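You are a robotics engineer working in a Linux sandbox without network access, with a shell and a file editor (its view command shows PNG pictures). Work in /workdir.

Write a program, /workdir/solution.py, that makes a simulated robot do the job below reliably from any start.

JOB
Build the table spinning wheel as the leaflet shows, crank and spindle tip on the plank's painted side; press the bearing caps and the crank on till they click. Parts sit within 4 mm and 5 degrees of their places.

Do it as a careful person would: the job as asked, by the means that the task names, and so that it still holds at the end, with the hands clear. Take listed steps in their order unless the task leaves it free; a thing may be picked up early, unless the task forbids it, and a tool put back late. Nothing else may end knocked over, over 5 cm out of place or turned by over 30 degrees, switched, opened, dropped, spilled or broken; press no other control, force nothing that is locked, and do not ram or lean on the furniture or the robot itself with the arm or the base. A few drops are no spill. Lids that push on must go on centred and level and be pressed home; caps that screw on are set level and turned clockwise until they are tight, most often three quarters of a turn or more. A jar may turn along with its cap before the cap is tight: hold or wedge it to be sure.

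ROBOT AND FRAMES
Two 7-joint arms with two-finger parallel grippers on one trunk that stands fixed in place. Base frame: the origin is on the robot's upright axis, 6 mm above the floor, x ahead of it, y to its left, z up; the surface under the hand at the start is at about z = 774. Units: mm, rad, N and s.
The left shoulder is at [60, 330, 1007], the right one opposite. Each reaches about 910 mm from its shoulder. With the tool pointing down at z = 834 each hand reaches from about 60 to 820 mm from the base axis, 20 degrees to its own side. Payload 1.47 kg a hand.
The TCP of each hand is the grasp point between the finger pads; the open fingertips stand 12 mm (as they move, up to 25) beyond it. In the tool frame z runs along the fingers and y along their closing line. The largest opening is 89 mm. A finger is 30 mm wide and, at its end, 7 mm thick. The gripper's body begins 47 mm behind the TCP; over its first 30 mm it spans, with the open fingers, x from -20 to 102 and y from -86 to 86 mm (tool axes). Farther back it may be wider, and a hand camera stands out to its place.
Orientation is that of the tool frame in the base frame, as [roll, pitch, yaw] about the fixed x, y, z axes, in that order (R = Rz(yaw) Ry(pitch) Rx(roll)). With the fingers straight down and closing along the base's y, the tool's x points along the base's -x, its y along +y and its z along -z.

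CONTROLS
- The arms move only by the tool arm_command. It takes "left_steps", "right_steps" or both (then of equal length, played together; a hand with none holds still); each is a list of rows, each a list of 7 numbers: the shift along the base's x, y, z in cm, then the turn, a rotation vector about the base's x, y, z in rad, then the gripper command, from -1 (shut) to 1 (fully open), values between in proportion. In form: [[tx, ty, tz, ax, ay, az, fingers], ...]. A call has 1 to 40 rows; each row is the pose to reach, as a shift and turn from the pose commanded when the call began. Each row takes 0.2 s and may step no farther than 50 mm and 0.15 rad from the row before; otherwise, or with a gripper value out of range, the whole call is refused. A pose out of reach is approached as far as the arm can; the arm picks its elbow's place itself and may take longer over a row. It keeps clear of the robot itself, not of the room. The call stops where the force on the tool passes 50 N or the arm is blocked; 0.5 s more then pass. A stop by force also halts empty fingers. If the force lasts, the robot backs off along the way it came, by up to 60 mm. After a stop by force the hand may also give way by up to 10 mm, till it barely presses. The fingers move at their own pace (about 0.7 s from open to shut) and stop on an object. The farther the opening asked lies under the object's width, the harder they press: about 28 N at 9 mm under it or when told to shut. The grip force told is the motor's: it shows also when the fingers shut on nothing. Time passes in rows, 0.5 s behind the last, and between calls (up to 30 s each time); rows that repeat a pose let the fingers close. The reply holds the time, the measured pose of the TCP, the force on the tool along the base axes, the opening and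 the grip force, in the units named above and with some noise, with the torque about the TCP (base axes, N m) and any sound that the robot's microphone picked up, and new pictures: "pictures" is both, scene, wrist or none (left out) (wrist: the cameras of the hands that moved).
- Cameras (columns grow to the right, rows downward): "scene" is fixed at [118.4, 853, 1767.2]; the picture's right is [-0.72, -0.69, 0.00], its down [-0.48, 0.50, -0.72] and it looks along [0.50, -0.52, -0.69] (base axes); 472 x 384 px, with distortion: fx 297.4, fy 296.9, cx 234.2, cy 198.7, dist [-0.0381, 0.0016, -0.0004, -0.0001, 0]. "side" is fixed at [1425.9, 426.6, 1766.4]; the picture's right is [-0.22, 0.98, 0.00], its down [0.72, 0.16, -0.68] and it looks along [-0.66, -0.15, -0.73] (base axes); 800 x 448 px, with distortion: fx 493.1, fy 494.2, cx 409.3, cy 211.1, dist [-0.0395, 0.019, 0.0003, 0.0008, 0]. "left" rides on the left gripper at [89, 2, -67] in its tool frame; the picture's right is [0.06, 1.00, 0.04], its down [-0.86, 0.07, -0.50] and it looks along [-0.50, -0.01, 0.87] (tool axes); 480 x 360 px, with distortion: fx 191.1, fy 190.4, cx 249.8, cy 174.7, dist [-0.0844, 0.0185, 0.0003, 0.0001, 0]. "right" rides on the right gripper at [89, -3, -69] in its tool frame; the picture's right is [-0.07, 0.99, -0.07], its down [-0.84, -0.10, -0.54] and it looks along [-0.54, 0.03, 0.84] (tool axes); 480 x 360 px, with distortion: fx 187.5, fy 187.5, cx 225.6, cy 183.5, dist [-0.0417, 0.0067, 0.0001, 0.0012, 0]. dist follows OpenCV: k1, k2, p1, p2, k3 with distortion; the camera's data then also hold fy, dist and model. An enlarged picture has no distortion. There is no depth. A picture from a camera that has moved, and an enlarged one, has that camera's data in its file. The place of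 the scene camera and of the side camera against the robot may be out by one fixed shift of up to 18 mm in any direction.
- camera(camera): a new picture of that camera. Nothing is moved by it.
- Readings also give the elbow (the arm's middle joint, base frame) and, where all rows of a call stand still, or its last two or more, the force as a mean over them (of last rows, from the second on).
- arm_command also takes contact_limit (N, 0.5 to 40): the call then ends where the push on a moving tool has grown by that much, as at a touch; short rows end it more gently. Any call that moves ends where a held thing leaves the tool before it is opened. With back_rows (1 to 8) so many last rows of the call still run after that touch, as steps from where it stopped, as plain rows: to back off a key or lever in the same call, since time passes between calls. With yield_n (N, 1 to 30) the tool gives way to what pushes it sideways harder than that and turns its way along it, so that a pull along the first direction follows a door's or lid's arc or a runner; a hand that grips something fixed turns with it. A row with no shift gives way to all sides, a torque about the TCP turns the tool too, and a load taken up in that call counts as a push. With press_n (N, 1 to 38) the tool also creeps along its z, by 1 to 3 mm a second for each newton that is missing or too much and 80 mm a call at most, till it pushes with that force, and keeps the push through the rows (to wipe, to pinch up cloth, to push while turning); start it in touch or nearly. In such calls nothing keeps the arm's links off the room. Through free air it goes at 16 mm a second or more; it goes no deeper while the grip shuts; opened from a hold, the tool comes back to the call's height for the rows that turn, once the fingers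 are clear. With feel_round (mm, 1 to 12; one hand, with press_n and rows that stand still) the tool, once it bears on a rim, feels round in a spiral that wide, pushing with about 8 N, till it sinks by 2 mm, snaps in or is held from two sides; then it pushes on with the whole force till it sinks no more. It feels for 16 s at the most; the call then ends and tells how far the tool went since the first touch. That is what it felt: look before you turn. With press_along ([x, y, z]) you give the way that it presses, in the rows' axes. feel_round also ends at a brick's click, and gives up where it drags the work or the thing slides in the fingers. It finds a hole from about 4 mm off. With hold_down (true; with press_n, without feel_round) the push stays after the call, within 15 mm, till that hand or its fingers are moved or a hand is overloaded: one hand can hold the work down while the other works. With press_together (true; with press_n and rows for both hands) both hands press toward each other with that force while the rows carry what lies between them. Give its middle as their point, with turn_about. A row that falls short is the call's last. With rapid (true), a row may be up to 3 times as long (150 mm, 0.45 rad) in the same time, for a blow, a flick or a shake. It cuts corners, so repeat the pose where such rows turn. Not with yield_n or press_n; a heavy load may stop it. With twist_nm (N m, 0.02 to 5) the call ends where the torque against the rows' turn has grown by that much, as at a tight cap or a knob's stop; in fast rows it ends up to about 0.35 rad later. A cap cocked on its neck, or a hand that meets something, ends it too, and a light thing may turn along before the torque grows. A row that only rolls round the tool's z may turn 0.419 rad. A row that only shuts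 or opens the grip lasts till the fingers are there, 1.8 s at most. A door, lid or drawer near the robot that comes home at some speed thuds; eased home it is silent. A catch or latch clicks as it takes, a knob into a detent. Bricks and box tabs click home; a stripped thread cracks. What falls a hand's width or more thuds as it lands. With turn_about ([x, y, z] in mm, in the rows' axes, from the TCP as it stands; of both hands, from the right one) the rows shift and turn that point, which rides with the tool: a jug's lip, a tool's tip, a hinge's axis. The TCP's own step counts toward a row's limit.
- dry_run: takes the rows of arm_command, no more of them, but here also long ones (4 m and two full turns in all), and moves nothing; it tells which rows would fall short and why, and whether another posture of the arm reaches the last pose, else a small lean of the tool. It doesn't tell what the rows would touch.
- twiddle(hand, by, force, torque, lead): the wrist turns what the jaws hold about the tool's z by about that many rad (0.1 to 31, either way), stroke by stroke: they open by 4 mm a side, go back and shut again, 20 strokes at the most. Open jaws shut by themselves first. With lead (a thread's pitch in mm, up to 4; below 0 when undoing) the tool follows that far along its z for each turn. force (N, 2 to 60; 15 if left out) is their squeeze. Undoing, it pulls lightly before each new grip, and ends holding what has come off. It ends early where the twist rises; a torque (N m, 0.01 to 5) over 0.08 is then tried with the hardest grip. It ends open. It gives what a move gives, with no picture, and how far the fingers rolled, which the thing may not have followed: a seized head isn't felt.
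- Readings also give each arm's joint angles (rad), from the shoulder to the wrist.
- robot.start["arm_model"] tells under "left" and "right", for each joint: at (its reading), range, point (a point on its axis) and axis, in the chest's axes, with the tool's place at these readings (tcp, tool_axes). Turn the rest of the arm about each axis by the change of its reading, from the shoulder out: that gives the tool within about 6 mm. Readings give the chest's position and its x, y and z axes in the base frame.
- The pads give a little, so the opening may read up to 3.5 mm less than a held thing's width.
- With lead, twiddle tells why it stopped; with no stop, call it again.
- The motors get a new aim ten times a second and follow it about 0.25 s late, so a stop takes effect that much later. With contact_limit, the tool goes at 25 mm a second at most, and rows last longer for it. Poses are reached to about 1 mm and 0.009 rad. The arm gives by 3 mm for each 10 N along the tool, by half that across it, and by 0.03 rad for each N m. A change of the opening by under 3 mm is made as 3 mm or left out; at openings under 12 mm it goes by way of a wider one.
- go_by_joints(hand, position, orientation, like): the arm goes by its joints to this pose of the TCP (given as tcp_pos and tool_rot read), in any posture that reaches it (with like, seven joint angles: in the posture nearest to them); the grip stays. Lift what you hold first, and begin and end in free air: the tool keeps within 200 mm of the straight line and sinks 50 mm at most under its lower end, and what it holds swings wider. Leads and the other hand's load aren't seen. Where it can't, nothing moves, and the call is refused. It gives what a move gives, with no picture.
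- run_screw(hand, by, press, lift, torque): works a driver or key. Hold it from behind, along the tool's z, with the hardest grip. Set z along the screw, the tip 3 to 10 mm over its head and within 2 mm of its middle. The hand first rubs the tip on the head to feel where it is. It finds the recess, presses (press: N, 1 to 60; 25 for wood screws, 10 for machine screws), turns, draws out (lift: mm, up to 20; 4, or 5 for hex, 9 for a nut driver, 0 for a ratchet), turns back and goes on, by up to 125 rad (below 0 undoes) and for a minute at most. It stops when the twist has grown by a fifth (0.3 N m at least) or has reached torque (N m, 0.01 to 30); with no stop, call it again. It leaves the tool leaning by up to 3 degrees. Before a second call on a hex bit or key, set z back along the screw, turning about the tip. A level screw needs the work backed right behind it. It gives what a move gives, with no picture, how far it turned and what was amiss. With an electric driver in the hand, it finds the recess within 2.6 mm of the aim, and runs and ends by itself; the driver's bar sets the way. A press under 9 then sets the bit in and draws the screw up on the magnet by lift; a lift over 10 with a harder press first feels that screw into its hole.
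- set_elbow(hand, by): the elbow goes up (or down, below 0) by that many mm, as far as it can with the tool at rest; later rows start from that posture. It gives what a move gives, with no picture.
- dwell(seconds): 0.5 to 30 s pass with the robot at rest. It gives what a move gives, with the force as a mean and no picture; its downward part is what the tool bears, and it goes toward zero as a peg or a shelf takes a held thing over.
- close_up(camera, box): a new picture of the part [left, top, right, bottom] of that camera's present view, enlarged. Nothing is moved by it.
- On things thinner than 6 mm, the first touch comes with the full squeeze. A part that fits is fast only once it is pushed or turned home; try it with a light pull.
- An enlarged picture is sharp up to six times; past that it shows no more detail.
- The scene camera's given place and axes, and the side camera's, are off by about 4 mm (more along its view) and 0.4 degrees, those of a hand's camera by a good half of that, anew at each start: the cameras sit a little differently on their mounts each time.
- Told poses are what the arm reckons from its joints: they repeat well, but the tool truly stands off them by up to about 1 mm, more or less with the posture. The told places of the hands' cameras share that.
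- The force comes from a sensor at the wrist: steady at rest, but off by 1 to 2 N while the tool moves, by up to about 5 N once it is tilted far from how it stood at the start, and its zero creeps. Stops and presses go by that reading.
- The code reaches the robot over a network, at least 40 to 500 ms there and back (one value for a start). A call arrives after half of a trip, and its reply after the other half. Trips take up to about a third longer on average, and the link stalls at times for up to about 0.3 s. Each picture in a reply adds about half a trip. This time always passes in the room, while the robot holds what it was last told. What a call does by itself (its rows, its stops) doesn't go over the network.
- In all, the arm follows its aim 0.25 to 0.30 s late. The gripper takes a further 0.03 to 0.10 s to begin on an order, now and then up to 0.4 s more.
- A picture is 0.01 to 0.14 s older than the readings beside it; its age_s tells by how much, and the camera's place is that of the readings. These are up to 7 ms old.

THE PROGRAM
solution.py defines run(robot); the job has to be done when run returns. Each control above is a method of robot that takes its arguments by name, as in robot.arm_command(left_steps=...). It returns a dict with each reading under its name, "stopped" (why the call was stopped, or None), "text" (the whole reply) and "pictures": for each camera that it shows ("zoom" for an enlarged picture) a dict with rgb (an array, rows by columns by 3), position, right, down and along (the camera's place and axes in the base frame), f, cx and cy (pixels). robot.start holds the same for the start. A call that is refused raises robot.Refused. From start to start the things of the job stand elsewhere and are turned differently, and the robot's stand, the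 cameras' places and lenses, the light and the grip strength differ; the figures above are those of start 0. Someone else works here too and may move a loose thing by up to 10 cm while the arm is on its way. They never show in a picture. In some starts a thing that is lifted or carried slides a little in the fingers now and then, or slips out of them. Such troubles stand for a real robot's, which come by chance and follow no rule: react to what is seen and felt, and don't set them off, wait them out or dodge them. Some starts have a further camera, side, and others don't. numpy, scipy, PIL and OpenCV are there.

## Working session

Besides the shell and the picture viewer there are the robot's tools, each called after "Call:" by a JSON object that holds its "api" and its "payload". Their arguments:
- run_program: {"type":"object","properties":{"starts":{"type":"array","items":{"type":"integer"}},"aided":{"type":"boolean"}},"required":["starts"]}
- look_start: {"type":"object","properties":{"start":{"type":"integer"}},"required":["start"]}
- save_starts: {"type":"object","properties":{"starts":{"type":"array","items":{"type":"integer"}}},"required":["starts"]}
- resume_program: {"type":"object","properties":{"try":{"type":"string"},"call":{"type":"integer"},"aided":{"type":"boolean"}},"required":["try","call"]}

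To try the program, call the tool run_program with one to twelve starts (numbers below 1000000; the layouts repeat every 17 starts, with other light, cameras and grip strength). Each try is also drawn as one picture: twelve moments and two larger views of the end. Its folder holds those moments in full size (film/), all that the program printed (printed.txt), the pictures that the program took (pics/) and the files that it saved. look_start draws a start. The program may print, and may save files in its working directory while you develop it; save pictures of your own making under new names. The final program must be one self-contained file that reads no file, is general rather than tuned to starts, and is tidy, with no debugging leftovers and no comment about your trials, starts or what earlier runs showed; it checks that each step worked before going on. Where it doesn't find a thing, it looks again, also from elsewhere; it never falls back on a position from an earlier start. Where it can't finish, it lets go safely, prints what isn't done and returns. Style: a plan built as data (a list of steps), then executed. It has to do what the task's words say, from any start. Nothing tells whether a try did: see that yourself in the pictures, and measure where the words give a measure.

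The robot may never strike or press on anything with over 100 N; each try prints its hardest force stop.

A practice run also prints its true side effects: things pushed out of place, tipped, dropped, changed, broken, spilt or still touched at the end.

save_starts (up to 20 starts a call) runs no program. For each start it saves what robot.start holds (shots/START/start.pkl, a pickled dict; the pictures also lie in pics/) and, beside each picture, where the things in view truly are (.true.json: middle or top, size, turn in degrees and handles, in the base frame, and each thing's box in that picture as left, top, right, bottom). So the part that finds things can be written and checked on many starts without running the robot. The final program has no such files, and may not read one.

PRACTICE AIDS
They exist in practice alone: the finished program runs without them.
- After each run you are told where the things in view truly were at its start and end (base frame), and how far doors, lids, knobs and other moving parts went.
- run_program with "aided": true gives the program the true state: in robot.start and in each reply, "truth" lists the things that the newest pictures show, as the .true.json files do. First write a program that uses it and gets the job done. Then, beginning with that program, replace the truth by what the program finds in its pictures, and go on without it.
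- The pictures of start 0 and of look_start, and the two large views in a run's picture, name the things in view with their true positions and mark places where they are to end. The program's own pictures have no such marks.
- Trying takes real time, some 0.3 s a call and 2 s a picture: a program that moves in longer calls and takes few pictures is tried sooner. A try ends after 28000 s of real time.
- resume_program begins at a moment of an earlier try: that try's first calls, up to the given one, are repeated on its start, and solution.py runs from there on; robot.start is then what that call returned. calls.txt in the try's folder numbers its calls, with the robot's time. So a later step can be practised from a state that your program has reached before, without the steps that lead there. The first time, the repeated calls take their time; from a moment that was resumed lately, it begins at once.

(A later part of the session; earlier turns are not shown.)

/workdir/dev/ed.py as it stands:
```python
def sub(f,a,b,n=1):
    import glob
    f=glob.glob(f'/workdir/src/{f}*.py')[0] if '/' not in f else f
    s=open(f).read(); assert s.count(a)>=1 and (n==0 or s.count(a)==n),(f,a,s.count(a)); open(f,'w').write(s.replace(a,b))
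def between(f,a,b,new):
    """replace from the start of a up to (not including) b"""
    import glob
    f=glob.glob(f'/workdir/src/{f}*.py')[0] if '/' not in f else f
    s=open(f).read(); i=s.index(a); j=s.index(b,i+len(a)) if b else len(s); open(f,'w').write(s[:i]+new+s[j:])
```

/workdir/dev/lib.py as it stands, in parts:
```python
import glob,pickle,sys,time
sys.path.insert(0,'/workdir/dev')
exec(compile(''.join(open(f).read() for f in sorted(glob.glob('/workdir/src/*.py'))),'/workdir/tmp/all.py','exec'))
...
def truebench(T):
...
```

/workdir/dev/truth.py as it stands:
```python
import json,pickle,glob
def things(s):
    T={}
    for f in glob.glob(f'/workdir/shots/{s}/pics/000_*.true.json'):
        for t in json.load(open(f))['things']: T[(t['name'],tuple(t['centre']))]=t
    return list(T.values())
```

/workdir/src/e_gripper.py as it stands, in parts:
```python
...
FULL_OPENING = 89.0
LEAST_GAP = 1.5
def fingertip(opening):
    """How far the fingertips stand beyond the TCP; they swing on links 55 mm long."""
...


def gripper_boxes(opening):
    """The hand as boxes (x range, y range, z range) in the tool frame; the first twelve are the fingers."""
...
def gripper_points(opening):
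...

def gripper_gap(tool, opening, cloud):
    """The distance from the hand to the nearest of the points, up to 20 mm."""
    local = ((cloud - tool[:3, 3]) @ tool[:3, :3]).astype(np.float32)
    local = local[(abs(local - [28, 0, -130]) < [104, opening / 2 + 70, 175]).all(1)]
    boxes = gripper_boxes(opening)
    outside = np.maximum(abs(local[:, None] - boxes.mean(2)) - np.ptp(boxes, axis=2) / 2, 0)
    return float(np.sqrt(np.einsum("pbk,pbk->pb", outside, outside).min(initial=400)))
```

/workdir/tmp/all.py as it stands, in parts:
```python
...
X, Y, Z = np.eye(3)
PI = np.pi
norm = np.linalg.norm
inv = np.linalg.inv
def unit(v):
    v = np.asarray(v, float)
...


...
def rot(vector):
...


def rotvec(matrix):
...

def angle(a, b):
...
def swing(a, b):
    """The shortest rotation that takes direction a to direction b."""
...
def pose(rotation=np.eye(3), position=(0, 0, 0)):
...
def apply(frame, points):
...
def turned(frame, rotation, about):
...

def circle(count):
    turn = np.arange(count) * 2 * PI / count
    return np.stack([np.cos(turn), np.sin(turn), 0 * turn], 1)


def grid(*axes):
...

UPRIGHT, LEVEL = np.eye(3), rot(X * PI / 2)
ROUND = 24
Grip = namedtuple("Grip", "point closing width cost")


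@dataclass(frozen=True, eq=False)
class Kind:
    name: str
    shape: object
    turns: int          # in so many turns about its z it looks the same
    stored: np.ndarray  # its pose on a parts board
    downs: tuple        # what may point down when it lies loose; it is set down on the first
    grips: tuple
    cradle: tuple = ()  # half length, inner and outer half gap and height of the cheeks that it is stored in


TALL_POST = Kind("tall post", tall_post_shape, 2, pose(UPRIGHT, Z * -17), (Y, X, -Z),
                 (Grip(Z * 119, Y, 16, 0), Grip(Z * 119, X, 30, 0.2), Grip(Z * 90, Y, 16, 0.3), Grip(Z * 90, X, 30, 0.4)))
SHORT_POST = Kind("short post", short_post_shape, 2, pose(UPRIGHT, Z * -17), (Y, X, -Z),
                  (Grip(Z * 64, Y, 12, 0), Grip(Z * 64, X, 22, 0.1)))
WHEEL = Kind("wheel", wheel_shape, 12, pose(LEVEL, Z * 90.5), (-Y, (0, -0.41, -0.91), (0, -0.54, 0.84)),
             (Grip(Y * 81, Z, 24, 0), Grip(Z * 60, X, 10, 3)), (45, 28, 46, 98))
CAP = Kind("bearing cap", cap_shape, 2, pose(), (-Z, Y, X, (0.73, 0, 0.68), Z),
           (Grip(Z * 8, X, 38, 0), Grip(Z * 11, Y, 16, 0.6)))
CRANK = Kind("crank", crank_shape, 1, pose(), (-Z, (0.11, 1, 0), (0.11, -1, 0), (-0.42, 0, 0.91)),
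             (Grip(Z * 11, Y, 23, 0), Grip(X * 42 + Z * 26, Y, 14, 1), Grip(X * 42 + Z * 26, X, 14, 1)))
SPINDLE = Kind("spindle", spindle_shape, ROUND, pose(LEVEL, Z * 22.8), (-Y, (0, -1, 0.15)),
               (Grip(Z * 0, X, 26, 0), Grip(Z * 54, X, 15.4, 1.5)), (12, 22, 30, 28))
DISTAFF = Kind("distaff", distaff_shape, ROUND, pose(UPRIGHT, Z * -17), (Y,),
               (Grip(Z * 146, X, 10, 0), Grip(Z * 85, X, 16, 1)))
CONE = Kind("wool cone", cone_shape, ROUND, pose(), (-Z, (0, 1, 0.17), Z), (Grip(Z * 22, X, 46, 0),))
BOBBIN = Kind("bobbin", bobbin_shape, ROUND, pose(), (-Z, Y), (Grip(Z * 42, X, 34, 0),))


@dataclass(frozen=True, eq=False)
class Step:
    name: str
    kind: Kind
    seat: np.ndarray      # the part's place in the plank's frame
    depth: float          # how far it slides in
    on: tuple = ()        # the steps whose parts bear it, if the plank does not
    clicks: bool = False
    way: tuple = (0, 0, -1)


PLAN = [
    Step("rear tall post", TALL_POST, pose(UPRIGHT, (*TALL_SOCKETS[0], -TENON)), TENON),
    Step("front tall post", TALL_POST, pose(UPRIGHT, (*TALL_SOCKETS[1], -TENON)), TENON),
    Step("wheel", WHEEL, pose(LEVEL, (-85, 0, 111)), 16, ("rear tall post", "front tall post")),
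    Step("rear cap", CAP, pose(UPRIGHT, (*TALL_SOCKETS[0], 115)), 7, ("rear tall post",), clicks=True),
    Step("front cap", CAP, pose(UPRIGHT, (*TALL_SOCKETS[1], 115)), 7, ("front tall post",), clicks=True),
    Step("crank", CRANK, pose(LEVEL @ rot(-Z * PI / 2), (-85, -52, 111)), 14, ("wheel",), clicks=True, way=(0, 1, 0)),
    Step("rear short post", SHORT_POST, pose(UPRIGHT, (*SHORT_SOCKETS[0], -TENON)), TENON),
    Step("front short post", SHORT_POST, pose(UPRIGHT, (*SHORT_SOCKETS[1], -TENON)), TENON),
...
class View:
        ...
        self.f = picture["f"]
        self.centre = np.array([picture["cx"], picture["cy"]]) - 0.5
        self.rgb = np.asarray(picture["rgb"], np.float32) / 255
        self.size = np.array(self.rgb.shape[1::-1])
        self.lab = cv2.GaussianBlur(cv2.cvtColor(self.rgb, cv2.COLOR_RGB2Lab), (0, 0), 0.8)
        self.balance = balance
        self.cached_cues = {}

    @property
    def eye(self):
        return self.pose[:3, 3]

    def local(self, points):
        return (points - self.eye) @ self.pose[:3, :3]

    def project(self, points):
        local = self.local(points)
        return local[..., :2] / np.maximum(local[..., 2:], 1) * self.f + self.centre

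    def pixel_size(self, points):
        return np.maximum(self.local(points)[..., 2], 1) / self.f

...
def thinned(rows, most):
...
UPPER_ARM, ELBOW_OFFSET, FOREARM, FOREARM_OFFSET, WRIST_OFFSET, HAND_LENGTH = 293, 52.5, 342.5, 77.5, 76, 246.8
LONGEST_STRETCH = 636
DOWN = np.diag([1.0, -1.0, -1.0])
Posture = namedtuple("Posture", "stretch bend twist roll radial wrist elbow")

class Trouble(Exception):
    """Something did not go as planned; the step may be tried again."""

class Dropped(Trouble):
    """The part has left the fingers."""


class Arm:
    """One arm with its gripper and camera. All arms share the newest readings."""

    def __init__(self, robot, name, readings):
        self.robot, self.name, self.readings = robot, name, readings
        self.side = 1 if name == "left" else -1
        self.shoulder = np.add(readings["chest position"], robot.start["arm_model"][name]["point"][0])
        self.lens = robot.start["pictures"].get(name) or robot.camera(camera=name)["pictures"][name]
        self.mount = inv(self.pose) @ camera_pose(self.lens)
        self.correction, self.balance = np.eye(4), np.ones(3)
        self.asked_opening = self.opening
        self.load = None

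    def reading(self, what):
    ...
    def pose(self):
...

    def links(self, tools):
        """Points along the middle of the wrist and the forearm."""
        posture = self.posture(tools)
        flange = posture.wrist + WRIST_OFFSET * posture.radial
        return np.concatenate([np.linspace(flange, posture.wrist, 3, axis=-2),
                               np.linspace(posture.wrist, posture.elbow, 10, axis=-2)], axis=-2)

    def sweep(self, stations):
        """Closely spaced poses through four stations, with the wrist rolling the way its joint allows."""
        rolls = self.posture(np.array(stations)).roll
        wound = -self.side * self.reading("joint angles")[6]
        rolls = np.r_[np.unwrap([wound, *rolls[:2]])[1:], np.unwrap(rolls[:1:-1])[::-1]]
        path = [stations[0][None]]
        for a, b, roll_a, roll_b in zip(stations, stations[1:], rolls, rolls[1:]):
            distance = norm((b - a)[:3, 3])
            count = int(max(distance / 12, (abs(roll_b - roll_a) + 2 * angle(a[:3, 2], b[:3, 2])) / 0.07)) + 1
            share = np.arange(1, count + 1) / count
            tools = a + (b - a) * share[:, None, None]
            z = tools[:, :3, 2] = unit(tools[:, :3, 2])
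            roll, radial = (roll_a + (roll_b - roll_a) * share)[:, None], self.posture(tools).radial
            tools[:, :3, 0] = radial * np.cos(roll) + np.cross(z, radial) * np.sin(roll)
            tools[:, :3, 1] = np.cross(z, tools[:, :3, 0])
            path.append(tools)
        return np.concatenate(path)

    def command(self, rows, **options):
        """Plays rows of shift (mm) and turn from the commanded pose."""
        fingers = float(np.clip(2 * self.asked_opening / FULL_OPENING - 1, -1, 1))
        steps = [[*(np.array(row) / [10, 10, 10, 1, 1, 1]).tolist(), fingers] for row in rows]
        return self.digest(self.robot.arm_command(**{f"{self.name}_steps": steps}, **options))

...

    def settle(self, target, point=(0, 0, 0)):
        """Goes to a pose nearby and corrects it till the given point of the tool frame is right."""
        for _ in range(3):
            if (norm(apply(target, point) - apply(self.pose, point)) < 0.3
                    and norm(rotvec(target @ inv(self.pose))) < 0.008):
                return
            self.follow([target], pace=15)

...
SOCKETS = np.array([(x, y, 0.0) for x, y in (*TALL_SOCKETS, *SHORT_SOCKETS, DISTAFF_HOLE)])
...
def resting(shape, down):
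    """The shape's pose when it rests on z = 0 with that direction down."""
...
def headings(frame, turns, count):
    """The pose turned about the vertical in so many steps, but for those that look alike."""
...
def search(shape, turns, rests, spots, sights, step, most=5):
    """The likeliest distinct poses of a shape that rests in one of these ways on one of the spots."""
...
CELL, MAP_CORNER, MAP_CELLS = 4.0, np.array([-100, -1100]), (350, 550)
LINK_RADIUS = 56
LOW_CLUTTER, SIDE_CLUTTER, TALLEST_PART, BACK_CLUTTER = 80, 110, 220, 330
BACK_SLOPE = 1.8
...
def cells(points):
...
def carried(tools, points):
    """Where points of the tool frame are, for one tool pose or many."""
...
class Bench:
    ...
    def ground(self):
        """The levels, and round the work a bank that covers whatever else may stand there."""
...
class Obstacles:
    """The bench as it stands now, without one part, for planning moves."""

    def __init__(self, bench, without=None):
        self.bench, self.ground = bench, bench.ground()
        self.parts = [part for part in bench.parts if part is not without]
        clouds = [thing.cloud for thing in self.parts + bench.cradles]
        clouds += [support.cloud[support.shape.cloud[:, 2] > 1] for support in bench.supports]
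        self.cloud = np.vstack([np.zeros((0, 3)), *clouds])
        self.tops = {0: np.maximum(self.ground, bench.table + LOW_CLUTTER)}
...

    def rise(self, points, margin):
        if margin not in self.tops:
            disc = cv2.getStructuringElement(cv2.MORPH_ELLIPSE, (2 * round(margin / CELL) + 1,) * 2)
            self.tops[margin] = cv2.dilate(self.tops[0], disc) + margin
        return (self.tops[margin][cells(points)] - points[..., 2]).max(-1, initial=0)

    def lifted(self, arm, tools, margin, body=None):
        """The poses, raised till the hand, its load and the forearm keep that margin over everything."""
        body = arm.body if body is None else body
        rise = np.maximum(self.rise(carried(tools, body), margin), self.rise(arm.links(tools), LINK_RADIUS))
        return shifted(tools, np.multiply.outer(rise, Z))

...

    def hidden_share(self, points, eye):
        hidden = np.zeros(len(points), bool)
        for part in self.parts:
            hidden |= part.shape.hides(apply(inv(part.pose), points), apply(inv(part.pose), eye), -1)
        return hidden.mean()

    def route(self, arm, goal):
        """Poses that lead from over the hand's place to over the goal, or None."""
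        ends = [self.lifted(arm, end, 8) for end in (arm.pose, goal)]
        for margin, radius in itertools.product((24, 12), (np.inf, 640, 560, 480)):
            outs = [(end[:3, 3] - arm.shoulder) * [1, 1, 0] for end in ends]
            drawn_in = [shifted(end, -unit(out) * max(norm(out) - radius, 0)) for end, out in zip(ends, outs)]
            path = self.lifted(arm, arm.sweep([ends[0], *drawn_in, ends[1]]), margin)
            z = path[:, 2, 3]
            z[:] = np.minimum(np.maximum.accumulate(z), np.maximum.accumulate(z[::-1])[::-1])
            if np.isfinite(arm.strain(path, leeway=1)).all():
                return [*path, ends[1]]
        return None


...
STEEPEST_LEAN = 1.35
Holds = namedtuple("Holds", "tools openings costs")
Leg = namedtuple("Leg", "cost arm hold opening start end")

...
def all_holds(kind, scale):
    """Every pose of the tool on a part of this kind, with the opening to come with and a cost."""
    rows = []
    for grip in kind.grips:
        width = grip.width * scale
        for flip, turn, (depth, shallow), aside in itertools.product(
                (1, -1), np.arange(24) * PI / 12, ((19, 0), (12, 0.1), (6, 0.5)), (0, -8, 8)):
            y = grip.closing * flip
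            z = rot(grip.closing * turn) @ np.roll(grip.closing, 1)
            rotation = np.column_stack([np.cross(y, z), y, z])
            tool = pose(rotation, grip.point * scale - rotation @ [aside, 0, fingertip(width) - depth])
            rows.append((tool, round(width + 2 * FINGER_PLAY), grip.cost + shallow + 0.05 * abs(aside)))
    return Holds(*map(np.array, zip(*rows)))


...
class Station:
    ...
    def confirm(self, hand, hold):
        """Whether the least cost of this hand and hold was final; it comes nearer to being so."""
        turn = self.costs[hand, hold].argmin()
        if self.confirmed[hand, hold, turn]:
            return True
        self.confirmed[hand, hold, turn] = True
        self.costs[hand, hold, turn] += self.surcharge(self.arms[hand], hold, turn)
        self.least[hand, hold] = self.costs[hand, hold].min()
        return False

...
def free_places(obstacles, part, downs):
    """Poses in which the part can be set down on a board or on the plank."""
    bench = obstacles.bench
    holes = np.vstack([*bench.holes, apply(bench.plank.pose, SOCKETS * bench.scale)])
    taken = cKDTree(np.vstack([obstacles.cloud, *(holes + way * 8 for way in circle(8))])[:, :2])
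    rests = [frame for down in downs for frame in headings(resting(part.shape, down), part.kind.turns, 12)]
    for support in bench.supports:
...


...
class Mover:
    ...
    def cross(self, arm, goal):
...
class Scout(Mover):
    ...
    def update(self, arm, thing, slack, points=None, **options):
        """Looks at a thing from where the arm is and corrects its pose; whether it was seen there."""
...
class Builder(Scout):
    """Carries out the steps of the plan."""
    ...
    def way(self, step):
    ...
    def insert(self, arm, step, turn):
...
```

View /workdir/tmp/a.png

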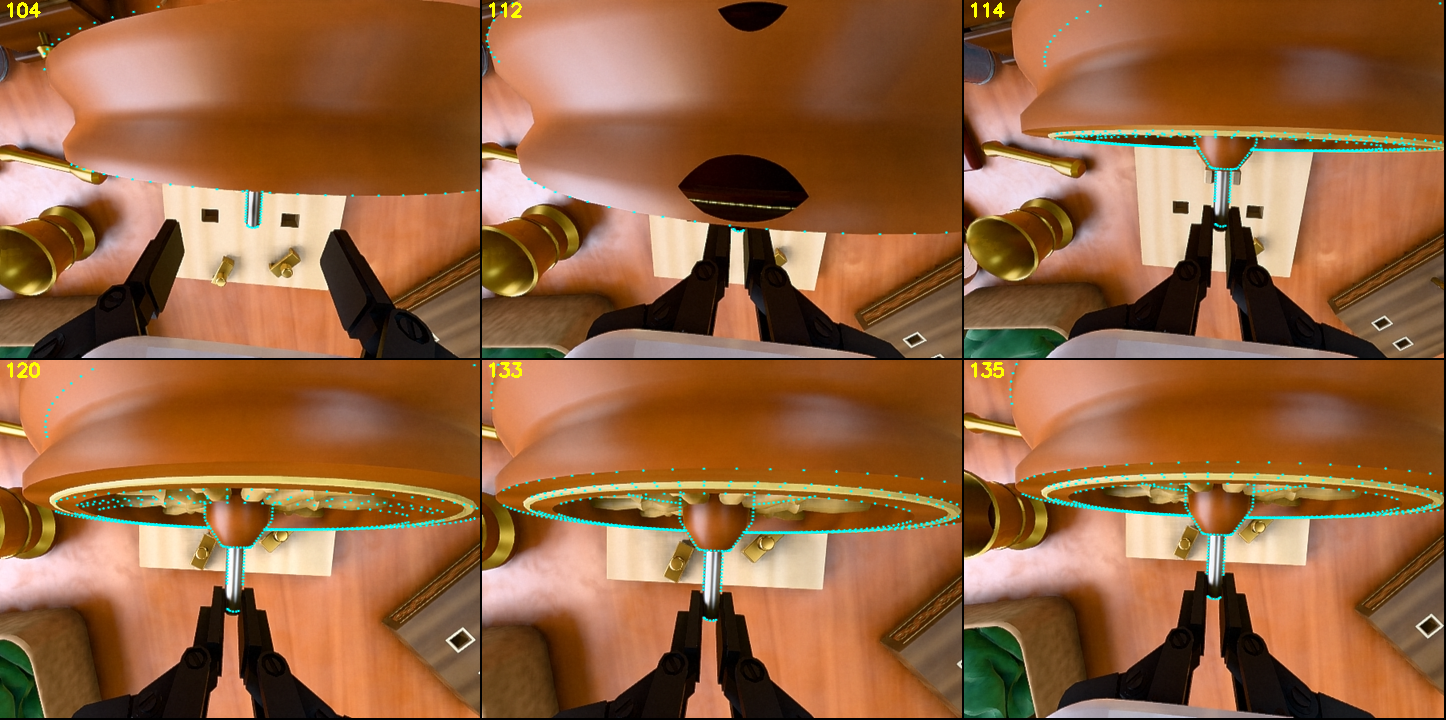

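```bash
cd /workdir && grep -h 'see wheel' runs/010_start5/printed.txt
cat > tmp/e.py <<'E'
import sys;sys.path.insert(0,'/workdir/dev')
from ed import *
# geometry
sub('a_','''def circle(count):''','''def motion(start, end):
    """The shift and the turn that lead from one pose to another."""
    return np.r_[(end - start)[:3, 3], rotvec(end @ inv(start))]


def part_way(start, end, share):
    by = motion(start, end) * share
    return pose(rot(by[3:]) @ start[:3, :3], start[:3, 3] + by[:3])


def spun(frame, turns):
    """The pose, turned about its own z in so many equal steps."""
    return np.array([frame @ pose(rot(Z * 2 * PI * k / turns)) for k in range(turns)])


def circle(count):''')
between('c_','UPRIGHT, LEVEL','@dataclass(frozen=True, eq=False)\nclass Step','''UPRIGHT, LEVEL = np.eye(3), rot(X * PI / 2)
ROUND = 24
Grip = namedtuple("Grip", "point closing width cost")


def grips_round(point, width, cost, count):
    """Grips from so many sides on something that is round about z."""
    return tuple(Grip(point, closing, width, cost) for closing in circle(2 * count)[:count])


@dataclass(frozen=True, eq=False)
class Kind:
    name: str
    shape: object
    turns: int          # in so many turns about its z it looks the same
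    stored: np.ndarray  # its pose on a parts board
    downs: tuple        # what may point down when it lies loose; it is set down on the first
    grips: tuple
    cradle: tuple = ()  # half length, inner and outer half gap and height of the cheeks that it is stored in
    tips: tuple = ()    # how far the closing fingers may tip it in its cradle
    play: float = 5     # the room between it and each open finger


TALL_POST = Kind("tall post", tall_post_shape, 2, pose(UPRIGHT, Z * -17), (Y, X, -Z),
                 (Grip(Z * 119, Y, 16, 0), Grip(Z * 119, X, 30, 0.2), Grip(Z * 78, Y, 16, 0.4), Grip(Z * 78, X, 30, 0.5)))
SHORT_POST = Kind("short post", short_post_shape, 2, pose(UPRIGHT, Z * -17), (Y, X, -Z),
                  (Grip(Z * 64, X, 22, 0), Grip(Z * 64, Y, 12, 1)))
WHEEL = Kind("wheel", wheel_shape, 1, pose(LEVEL, Z * 92), (-Y, (0, -0.41, -0.91), (0, -0.54, 0.84)),
             tuple(Grip(out * 81, Z, 24, abs(out[0])) for out in circle(16)[2:7]),
             cradle=(45, 28, 46, 98), tips=(0.05, 0.1, 0.15), play=18)
CAP = Kind("bearing cap", cap_shape, 2, pose(), (-Z, Y, X, (0.73, 0, 0.68), Z),
           (Grip(Z * 8, X, 38, 0), Grip(Z * 11, Y, 16, 0.6), *grips_round(Z * 22, 13.4, 1.2, 8)))
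CRANK = Kind("crank", crank_shape, 1, pose(), (-Z, (0.11, 1, 0), (0.11, -1, 0), (-0.42, 0, 0.91)),
             (Grip(Z * 11, Y, 23, 0), *grips_round(Z * 16, 23, 0.6, 6), *grips_round(X * 42 + Z * 28, 14, 1, 4)))
SPINDLE = Kind("spindle", spindle_shape, ROUND, pose(LEVEL, Z * 22.8), (-Y, (0, -1, 0.15)),
               (Grip(Z * 0, X, 26, 0), Grip(Z * 54, X, 15.4, 1.5)), cradle=(12, 22, 30, 28))
DISTAFF = Kind("distaff", distaff_shape, ROUND, pose(UPRIGHT, Z * -17), (Y,),
               (Grip(Z * 146, X, 10, 0), Grip(Z * 85, X, 16, 1)))
CONE = Kind("wool cone", cone_shape, ROUND, pose(), (-Z, (0, 1, 0.17), Z), (Grip(Z * 22, X, 46, 0),))
BOBBIN = Kind("bobbin", bobbin_shape, ROUND, pose(), (-Z, Y), (Grip(Z * 42, X, 34, 0),))


''')
sub('c_','''    clicks: bool = False
    way: tuple = (0, 0, -1)
''','''    way: tuple = (0, 0, -1)
    press_at: float = 0   # where on its z the part is pressed till it clicks, if it does
    back_at: float = 0    # where on its z the bearer has to be held against that push
''')
sub('c_','("rear tall post",), clicks=True','("rear tall post",), press_at=25')
sub('c_','("front tall post",), clicks=True','("front tall post",), press_at=25')
sub('c_','("wheel",), clicks=True, way=(0, 1, 0)),','("wheel",),\n         way=(0, 1, 0), press_at=19, back_at=-49),')

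# arm
between('f_','    def links(self, tools):','    def sweep','''    def eased(self, tools, pivots):
        """The poses, leant about the pivots toward the shoulder where the arm would be overstretched."""
        for _ in range(2):
            posture = self.posture(tools)
            axis = np.cross(unit(posture.wrist - self.shoulder), posture.wrist + WRIST_OFFSET * posture.radial - pivots)
            by = np.clip((posture.stretch - LONGEST_STRETCH) / np.maximum(norm(axis, axis=-1), 100), 0, 0.12)
            turn, tools = rot(unit(axis) * by[..., None]), shifted(tools, -pivots)
            tools[..., :3, :] = turn @ tools[..., :3, :]
            tools = shifted(tools, pivots)
        return tools

    def links(self, tools):
        """Points along the middle of the wrist and the forearm."""
        posture = self.posture(tools)
        flange = posture.wrist + WRIST_OFFSET * posture.radial
        return np.concatenate([np.linspace(flange, posture.wrist, 3, axis=-2),
                               np.linspace(posture.wrist, posture.elbow, 10, axis=-2)], axis=-2)

    def cloud(self, tool, body):
        """Points on the whole arm, with the tool at that pose."""
        ball = np.vstack([circle(16) * np.cos(up) + Z * np.sin(up) for up in np.linspace(-1.2, 1.2, 7)])
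        return np.vstack([apply(tool, body), *(centre + ball * LINK_RADIUS for centre in self.links(tool))])

''')
sub('f_','LONGEST_STRETCH = 636\n','LONGEST_STRETCH = 636\nLINK_RADIUS = 56\n')
sub('h_','LINK_RADIUS = 56\n','')
between('f_','    def command(self','    def settle','''    def steps(self, rows):
        """Rows of shift (mm) and turn from the commanded pose, as the robot takes them."""
        fingers = float(np.clip(2 * self.asked_opening / FULL_OPENING - 1, -1, 1))
        return {f"{self.name}_steps": [[*(np.array(row) / [10, 10, 10, 1, 1, 1]).tolist(), fingers] for row in rows]}

    def command(self, rows, **options):
        return self.digest(self.robot.arm_command(**self.steps(rows), **options))

    def digest(self, reply):
        self.readings.update(reply)
        self.heard_click |= bool(re.search(r"heard:.*(snap|click)", reply["text"]))
        if self.load and self.opening < 0.4 * self.load.width:
            raise Trouble(f"the {self.load.part.kind.name} left the fingers")
        return reply

    def follow(self, path, pace=35.0, turn_pace=0.13):
        """Moves through the poses in free air, by at most so much a row."""
        path = np.array([self.pose, *path])
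        moves = np.array([motion(a, b) for a, b in zip(path, path[1:])])
        lengths = np.maximum(norm(moves[:, :3], axis=1) / pace, norm(moves[:, 3:], axis=1) / turn_pace)
        marks = np.r_[0, np.cumsum(lengths + 1e-9)]
        ease = min(0.5, marks[-1] / 3)
        stops = np.r_[np.linspace(ease, marks[-1] - ease, int(marks[-1] - 2 * ease) + 2), marks[-1]]
        poses = []
        for place in np.interp(stops, marks, np.arange(len(marks))):
            k = min(int(place), len(moves) - 1)
            poses.append(part_way(path[k], path[k + 1], place - k))
        base = path[0]
        for first in range(0, len(poses), 40):
            chunk = poses[first:first + 40]
            reply = self.command([motion(base, tool) for tool in chunk])
            base = chunk[-1]
            if reply["stopped"]:
                raise Trouble(reply["stopped"])
            if "out of reach" in reply["text"]:
                raise Trouble(f"the {self.name} arm fell short")

    def nudge(self, shift, turn=(0, 0, 0), pace=20.0, **options):
        count = min(40, int(max(norm(shift) / pace, norm(turn) / 0.1)) + 1)
        return self.command(np.outer(np.arange(1, count + 1) / count, np.r_[shift, turn]), **options)

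''')
between('f_','class Dropped','class Arm','')
sub('f_','        self.load = None\n','        self.load, self.heard_click = None, False\n')
sub('f_','''    @property
    def body(self):''','''    @property
    def force(self):
        return self.reading("ft_force")

    @property
    def body(self):''')

# bench
between('h_','    """The bench as it stands now','    def rise','''    """The bench as it stands now, without one part and with further points, for planning moves."""

    def __init__(self, bench, without=None, further=np.zeros((0, 3))):
        self.bench, self.ground = bench, bench.ground()
        self.parts = [part for part in bench.parts if part is not without]
        clouds = [thing.cloud for thing in self.parts + bench.cradles]
        clouds += [support.cloud[support.shape.cloud[:, 2] > 1] for support in bench.supports]
        self.cloud = np.vstack([further, *clouds])
        self.tops = {0: np.maximum(self.ground, bench.table + LOW_CLUTTER)}
        np.maximum.at(self.tops[0], cells(self.cloud), self.cloud[:, 2])

''')
between('h_','        rise = np.maximum(self.rise(carried','    def hidden_share','''        for _ in range(2):
            points = carried(tools, body)
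            rise = np.multiply.outer(np.maximum(self.rise(points, margin), self.rise(arm.links(tools), LINK_RADIUS)), Z)
            lowest = np.take_along_axis(points, points[..., 2:].argmin(-2)[..., None], -2)[..., 0, :]
            tools = arm.eased(shifted(tools, rise), lowest + rise)
        return tools

''')
sub('h_','''[::-1])[::-1])
''','''[::-1])[::-1])
            path = arm.eased(path, path[:, :3, 3])
''')
sub('e_','''def gripper_gap(tool, opening, cloud):''','''def gripper_gap(tool, opening, cloud):''')
open('/workdir/src/e_gripper.py','a').write('''def passing_gap(tools, opening, cloud):
    """How near the hand comes to the points on straight ways through the poses."""
    points = np.vstack([apply(tool, gripper_points(opening)) for tool in tools])
    cloud = cloud[((cloud > points.min(0) - 20) & (cloud < points.max(0) + 20)).all(1)]
    least = gripper_gap(tools[0], opening, cloud)
    for a, b in zip(tools, tools[1:]):
        count = int(np.ceil(norm((b - a)[:3, 3]) / 12))
        for k in range(count):
            if least < LEAST_GAP:
                return least
            least = min(least, gripper_gap(part_way(a, b, (k + 1) / count), opening, cloud))
    return least


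''')
E
python3 tmp/e.py
cat > src/i_planner.py <<'E'
# ---------------------------------------------------------------------------- choosing grips

STEEPEST_LEAN = 1.35
GOOD_ENOUGH, SET_DOWN_COST, HANDOVER_COST = 4.0, 2.0, 3.0
MEETING_SPOTS = (440, 310), (500, 310)
STEP_ASIDE = 130
Holds = namedtuple("Holds", "tools openings costs")
Leg = namedtuple("Leg", "arm hold opening start end")
Carry = namedtuple("Carry", "cost legs")


@lru_cache(None)
def all_holds(kind, scale):
    """Every pose of the tool on a part of this kind, with the opening to come with and a cost."""
    rows, cloud = [], thinned(kind.shape(scale).cloud, 800)
    for grip in kind.grips:
        width = grip.width * scale
        for flip, turn, (depth, shallow), aside in itertools.product(
                (1, -1), np.arange(24) * PI / 12, ((19, 0), (12, 0.1), (6, 0.5)), (0, -8, 8)):
            y = grip.closing * flip
            z = rot(grip.closing * turn) @ (X if grip.closing[2] else Z)
            rotation = np.column_stack([np.cross(y, z), y, z])
            tool = pose(rotation, grip.point * scale - rotation @ [aside, 0, fingertip(width) - depth])
            if gripper_gap(tool, width + 4, cloud) > 0:
                rows.append((tool, round(width + 2 * kind.play), grip.cost + shallow + 0.05 * abs(aside)))
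    return Holds(*map(np.array, zip(*rows)))


def pushes():
    """Poses of the tool in which the shut fingers push along z on the origin: end on, side on or with an edge."""
    rows = []
    for k in range(-6, 7):
        rotation = rot(Y * k * PI / 12)
        touching = [-15 * np.sign(k), 0, fingertip(0) - 8 * (abs(k) == 6)]
        rows.append((pose(rotation, -rotation @ touching), 0, 0 if k % 6 == 0 else 0.6 + abs(np.sin(k * PI / 6))))
    return Holds(*map(np.array, zip(*rows)))


def drawn_back(tool):
    return shifted(tool, -45 * tool[:3, 2])


def outside(tool):
    """The pose from which the open fingers can rise: drawn back if one of them lies under the other."""
    return drawn_back(tool) if abs(tool[2, 1]) > 0.17 else tool


class Station:
    """Equivalent poses of a part, and what it costs each arm to take it or leave it there with each hold.

    The costs are lower bounds till confirm has looked for collisions.
    """

    def __init__(self, obstacles, arms, cloud, frames, holds, entry=0 * Z):
        self.obstacles, self.arms, self.cloud, self.frames, self.holds, self.entry = obstacles, arms, cloud, frames, holds, entry
        tools = self.tools()
        lean = angle(tools[..., :3, 2], -Z)
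        usable = lean < STEEPEST_LEAN
        for opening in np.unique(holds.openings):
            chosen = usable & (holds.openings == opening)[:, None]
            corners = carried(tools[chosen], np.vstack([grid(*box) for box in gripper_boxes(opening)]))
            usable[chosen] = self.over_ground(corners)
        tools = tools[usable]
        lever = norm((tools[:, :3, 3] - apply(frames[0], cloud.mean(0)))[:, :2], axis=1)
        self.costs = np.full((len(arms), *lean.shape), np.inf, np.float32)
        for costs, arm in zip(self.costs, arms):
            strain = np.maximum(arm.strain(tools), arm.strain(shifted(tools, entry), 1) if entry.any() else 0)
            costs[usable] = strain + 0.8 * lean[usable] ** 2 + abs(tools[:, 2, 1]) + 0.01 * lever
        self.costs += holds.costs[:, None] / 2
        self.confirmed = np.zeros(self.costs.shape, bool)

    def tools(self):
        return self.frames @ self.holds.tools[:, None]

    @cached_property
    def least(self):
        return self.costs.min(2)

    def over_ground(self, points):
        return (points[..., 2] - self.obstacles.ground[cells(points)]).min(-1) > LEAST_GAP

    def surcharge(self, arm, hold, frame):
        obstacles, tool, opening = self.obstacles, frame @ self.holds.tools[hold], self.holds.openings[hold]
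        own, hand = apply(frame, self.cloud), gripper_points(opening)
        if (not self.over_ground(apply(tool, hand)) or obstacles.rise(arm.links(tool), LINK_RADIUS)
                or passing_gap([tool], opening, obstacles.cloud) < LEAST_GAP):
            return np.inf
        free, entered = outside(tool), shifted(tool, self.entry)
        if passing_gap([tool, free, shifted(free, Z * (np.ptp(own[:, 2]) + 12))], opening, own) < LEAST_GAP:
            return np.inf
        body = np.vstack([hand, apply(inv(tool), thinned(own, 1500))])
        ways = [[tool, turn_off, obstacles.lifted(arm, turn_off, 16, body)] for turn_off in (entered, free)]
        gap = min(passing_gap(way, opening, obstacles.cloud) for way in ways)
        if gap < LEAST_GAP:
            return np.inf
        hidden = obstacles.hidden_share(thinned(own, 40), (tool @ arm.mount)[:3, 3])
        overhead = max(arm.strain(way[2], 1) for way in ways)
        return 3 / gap - 0.15 + 1.5 * hidden + max(overhead - arm.strain(tool), 0)

    def confirm(self, hand, hold):
        """Whether the least cost of this hand and hold was final; it comes nearer to being so."""
        turn = self.costs[hand, hold].argmin()
        if self.confirmed[hand, hold, turn]:
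            return True
        self.confirmed[hand, hold, turn] = True
        self.charge(hand, hold, self.surcharge(self.arms[hand], hold, self.frames[turn]))
        return False

    def charge(self, hand, hold, more):
        self.costs[hand, hold, self.costs[hand, hold].argmin()] += more
        self.least[hand, hold] = self.costs[hand, hold].min()

    def frame(self, hand, hold):
        return self.frames[self.costs[hand, hold].argmin()]

    def leg(self, hand, hold, start, end):
        return Leg(self.arms[hand], self.holds.tools[hold], self.holds.openings[hold], start, end)

    def choices(self):
        """The arms and poses of the tool that serve here, the cheapest first."""
        while self.least.min() < np.inf:
            hand, hold = np.unravel_index(self.least.argmin(), self.least.shape)
            if self.confirm(hand, hold):
                yield self.arms[hand], self.frame(hand, hold) @ self.holds.tools[hold]
                self.charge(hand, hold, np.inf)


def in_one_hand(start, end, limit):
    """The cheapest way under the limit to carry a part between two stations with one grip, or None."""
    while True:
        costs = start.least + end.least
        hand, hold = np.unravel_index(costs.argmin(), costs.shape)
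        if not costs[hand, hold] < limit:
            return None
        if end.confirm(hand, hold) and start.confirm(hand, hold):
            return Carry(costs[hand, hold], [end.leg(hand, hold, start.frame(hand, hold), end.frame(hand, hold))])


def parting(arm, tool):
    """The poses by which a hand leaves a handover."""
    return [tool, drawn_back(tool), shifted(drawn_back(tool), Y * arm.side * STEP_ASIDE)]


def hands_pass(frame, legs):
    """Whether each of two hands can come to the part and leave it while the other holds it."""
    return all(passing_gap(parting(one.arm, frame @ one.hold), one.opening,
                           apply(frame @ other.hold, gripper_points(other.opening))) > 6
               for one, other in (legs, legs[::-1]))


def meeting(table, legs):
    """The pose of a part in which two hands come to it from their own sides, or None."""
    down = unit(sum(leg.hold[:3, 2] for leg in legs))
    across = unit(sum(-leg.arm.side * leg.hold[:3, 2] for leg in legs))
    between_hands = pose(np.column_stack([np.cross(down, across), across, -down]), sum(leg.hold[:3, 3] for leg in legs) / 2)
    frames = np.array([pose(rot(Y * pitch), (x, 0, table + height)) @ inv(between_hands)
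                       for pitch in (0, -0.35, -0.7) for x, height in MEETING_SPOTS])
    strain = sum(leg.arm.strain(tools) for leg in legs
                 for tools in np.swapaxes([parting(leg.arm, frame @ leg.hold) for frame in frames], 0, 1))
    frame = frames[strain.argmin()]
    return frame if strain.min() < 3 and hands_pass(frame, legs) else None


def from_hand_to_hand(start, end, limit):
    """The cheapest way under the limit to carry a part between two stations with a handover, or None."""
    best = None
    for giver, taker in ((0, 1), (1, 0)):
        gives = np.flatnonzero(start.least[giver] + end.least[taker].min() + HANDOVER_COST < limit)
        takes = np.flatnonzero(end.least[taker] + start.least[giver].min() + HANDOVER_COST < limit)
        a, b = start.holds.tools[gives][:, None], end.holds.tools[takes]
        spread = angle(a[..., :3, 2], b[..., :3, 2])
        apart = norm(a @ [0, 0, 10, 1] - b @ [0, 0, 10, 1], axis=-1) + 1e-6
        pairing = np.where((abs(spread - 1.8) < 0.8) & (apart > 34), HANDOVER_COST + (spread - 1.8) ** 2 + 40 / apart, np.inf)
        pairing += (start.holds.costs[gives][:, None] + end.holds.costs[takes]) / 2
        for _ in range(min(3 * pairing.size, 3000)):
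            costs = pairing + start.least[giver, gives][:, None] + end.least[taker, takes]
            i, j = np.unravel_index(costs.argmin(), costs.shape)
            if not costs[i, j] < limit:
                break
            if end.confirm(taker, takes[j]) and start.confirm(giver, gives[i]):
                give = start.leg(giver, gives[i], start.frame(giver, gives[i]), None)
                take = end.leg(taker, takes[j], None, end.frame(taker, takes[j]))
                frame = meeting(start.obstacles.bench.table, [give, take])
                pairing[i, j] = np.inf
                if frame is not None:
                    best, limit = Carry(costs[i, j], [give._replace(end=frame), take._replace(start=frame)]), costs[i, j]
    return best


def in_any_way(start, end, limit):
    return in_one_hand(start, end, limit) or from_hand_to_hand(start, end, limit)


def free_places(obstacles, part, downs):
    """Poses in which the part can be set down on a board or on the plank."""
    bench = obstacles.bench
    holes = np.vstack([*bench.holes, apply(bench.plank.pose, SOCKETS * bench.scale)])
    taken = cKDTree(np.vstack([obstacles.cloud, *(holes + way * 8 for way in circle(8))])[:, :2])
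    rests = [frame for down in downs for frame in headings(resting(part.shape, down), part.kind.turns, 12)]
    places = []
    for support in bench.supports:
        half = support.shape.corners.max(0)[:2]
        for spot in grid(*[np.linspace(30 - size, size - 30, int(size / 35) + 1) for size in half], [0]):
            for frame in (shifted(rest, spot) for rest in rests):
                corners = apply(frame, thinned(part.shape.cloud, 80))
                if (abs(corners[:, :2]) < half - 6).all() and taken.query(apply(support.pose, corners)[:, :2])[0].min() > 20:
                    places.append(support.pose @ frame)
    return thinned(np.array(places), 4000 // (part.kind.turns + 15))


def tipped(part, toward, by):
    """The part's pose when it is tipped over the cheek of its cradle that faces that point."""
    axle, hub = part.pose[:3, 2], part.pose[:3, 3]
    axle = axle * np.sign(axle @ (toward - hub))
    return turned(part.pose, rot(np.cross(Z, axle) * by), hub + axle * part.kind.cradle[2])


def plan_carry(obstacles, arms, part, target, entry):
    """How to carry a part toward the target, and whether that ends there.

    Where no single grip serves, it goes from hand to hand, or is set down on the way to be taken anew.
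    """
    kind, holds = part.kind, all_holds(part.kind, part.shape.scale)

    def station(frames, *more):
        return Station(obstacles, arms, part.shape.cloud, np.array(frames), holds, *more)

    start = station([*spun(part.pose, kind.turns), *(tipped(part, 0 * X, by) for by in kind.tips)])
    start.costs[..., kind.turns:] += 14 * np.array(kind.tips)
    end = station(spun(target, kind.turns), entry)
    for place, doing in ((start, "take"), (end, "place")):
        if not any(place.choices()):
            raise Trouble(f"no hand can {doing} the {kind.name}")
    direct = in_one_hand(start, end, np.inf) or Carry(np.inf, [])
    if direct.cost < GOOD_ENOUGH:
        return direct, True
    best = direct = from_hand_to_hand(start, end, direct.cost) or direct
    for carry, downs in ((in_one_hand, kind.downs[:1]), (in_one_hand, kind.downs[1:2]), (in_any_way, kind.downs[:1])):
        stops = [station(spun(frame, kind.turns)) for frame in free_places(obstacles, part, downs)]
        stops.sort(key=lambda stop: sum(min((stop.least + other.least).min(), 20) for other in (start, end)))
        for stop in stops[:60 if carry is in_one_hand else 8]:
            first = carry(start, stop, best.cost - SET_DOWN_COST - end.least.min() - stop.least.min() - 0.3)
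            second = first and carry(stop, end, best.cost - SET_DOWN_COST - first.cost - 0.3)
            if second:
                best = Carry(first.cost + SET_DOWN_COST + second.cost, first.legs)
        if best.legs:
            return best, best is direct
    raise Trouble(f"no grips take the {kind.name} to its place")


def plan_rest(obstacles, arm):
    """A pose in which the arm can set its load down as it holds it, or None."""
    part = arm.load.part
    holds = Holds(inv(arm.load.offset)[None], np.array([round(arm.load.width + 2 * part.kind.play)]), np.zeros(1))
    for down in part.kind.downs:
        frames = [frame for place in free_places(obstacles, part, [down]) for frame in spun(place, part.kind.turns)]
        for _, tool in Station(obstacles, [arm], part.shape.cloud, np.array(frames), holds).choices() if frames else ():
            return tool @ arm.load.offset
    return None


def plan_pushes(obstacles, arms, spot, way):
    """A station for shut fingers that push on the spot along the way."""
    obstacles.cloud = obstacles.cloud[norm(obstacles.cloud - spot, axis=1) > 25]
    return Station(obstacles, arms, Z[None] * 20, spun(pose(swing(Z, way), spot), ROUND), pushes(), -way * 10)


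E
cat > dev/plantest.py <<'E'
exec(open('dev/lib.py').read())
from truth import things
class Fake: pass
def lean(T): return round(np.degrees(angle(T[:3,2],-Z)))
def trial(st,b):
    r=Fake();r.start=pickle.load(open('shots/0/start.pkl','rb'));w=Builder(r);w.bench=b;o=[];t0=time.time();fail=[]
    for step in PLAN:
        x=''.join(v[:3] for v in step.name.split());cost=0;t1=time.time()
        try:
            for _ in range(4):
                p,carry,last=w.plan(step);cost=max(cost,carry.cost)
                x+=' %.1f'%carry.cost+'>'.join('%s%d(%d,%d)'%(l.arm.name[0].upper(),l.opening,lean(l.start@l.hold),lean(l.end@l.hold)) for l in carry.legs)
                if p.kind is WHEEL: x+='tip%d'%round(np.degrees(angle(p.pose[:3,2],carry.legs[0].start[:3,2])))
                leg=carry.legs[-1];p.pose=leg.end
                if last: break
            p.pose=w.place(step);w.fitted[step.name]=p
            if step.back_at:
                B=w.plan_backing(step,leg.arm,leg.end@leg.hold);x+=' back%d/%d'%(lean(B),np.degrees(angle(B[:3,2],-w.way(step))));cost=9
            if step.press_at:
                arms=[leg.arm] if step.back_at else w.arms
                a,T=w.plan_press(step,arms,Obstacles(b,None,w.other(leg.arm).cloud(B,gripper_points(0))) if step.back_at else Obstacles(b));x+=' press%s%d/%d'%(a.name[0],lean(T),np.degrees(angle(T[:3,2],w.way(step))))
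        except Trouble as e:
            x+=' FAIL(%s)'%e;fail.append(x)
            if step.name not in w.fitted:
                p=w.loose(step.kind)[0];p.pose=w.place(step);w.fitted[step.name]=p
        if 'FAIL' in x or cost>2.6: o.append(x+(' %ds'%(time.time()-t1) if time.time()-t1>8 else ''))
    print(st,'%.0fs'%(time.time()-t0),' | '.join(o),flush=True)
if __name__=='__main__':
    for st in map(int,sys.argv[1:]): trial(st,truebench(things(st)))
E
```

```text
  #101 see wheel 0.68 d[-0.2 -0.8  0. ] r[ 0. -0. -0.] err [ 0.4 -0.5 -0.9]
  #121 see wheel 0.57 d[ 0.6  0.2 -0.3] r[ 0.3 -0.1 -0. ] err [ 1.9  0.2 -1.4]
```

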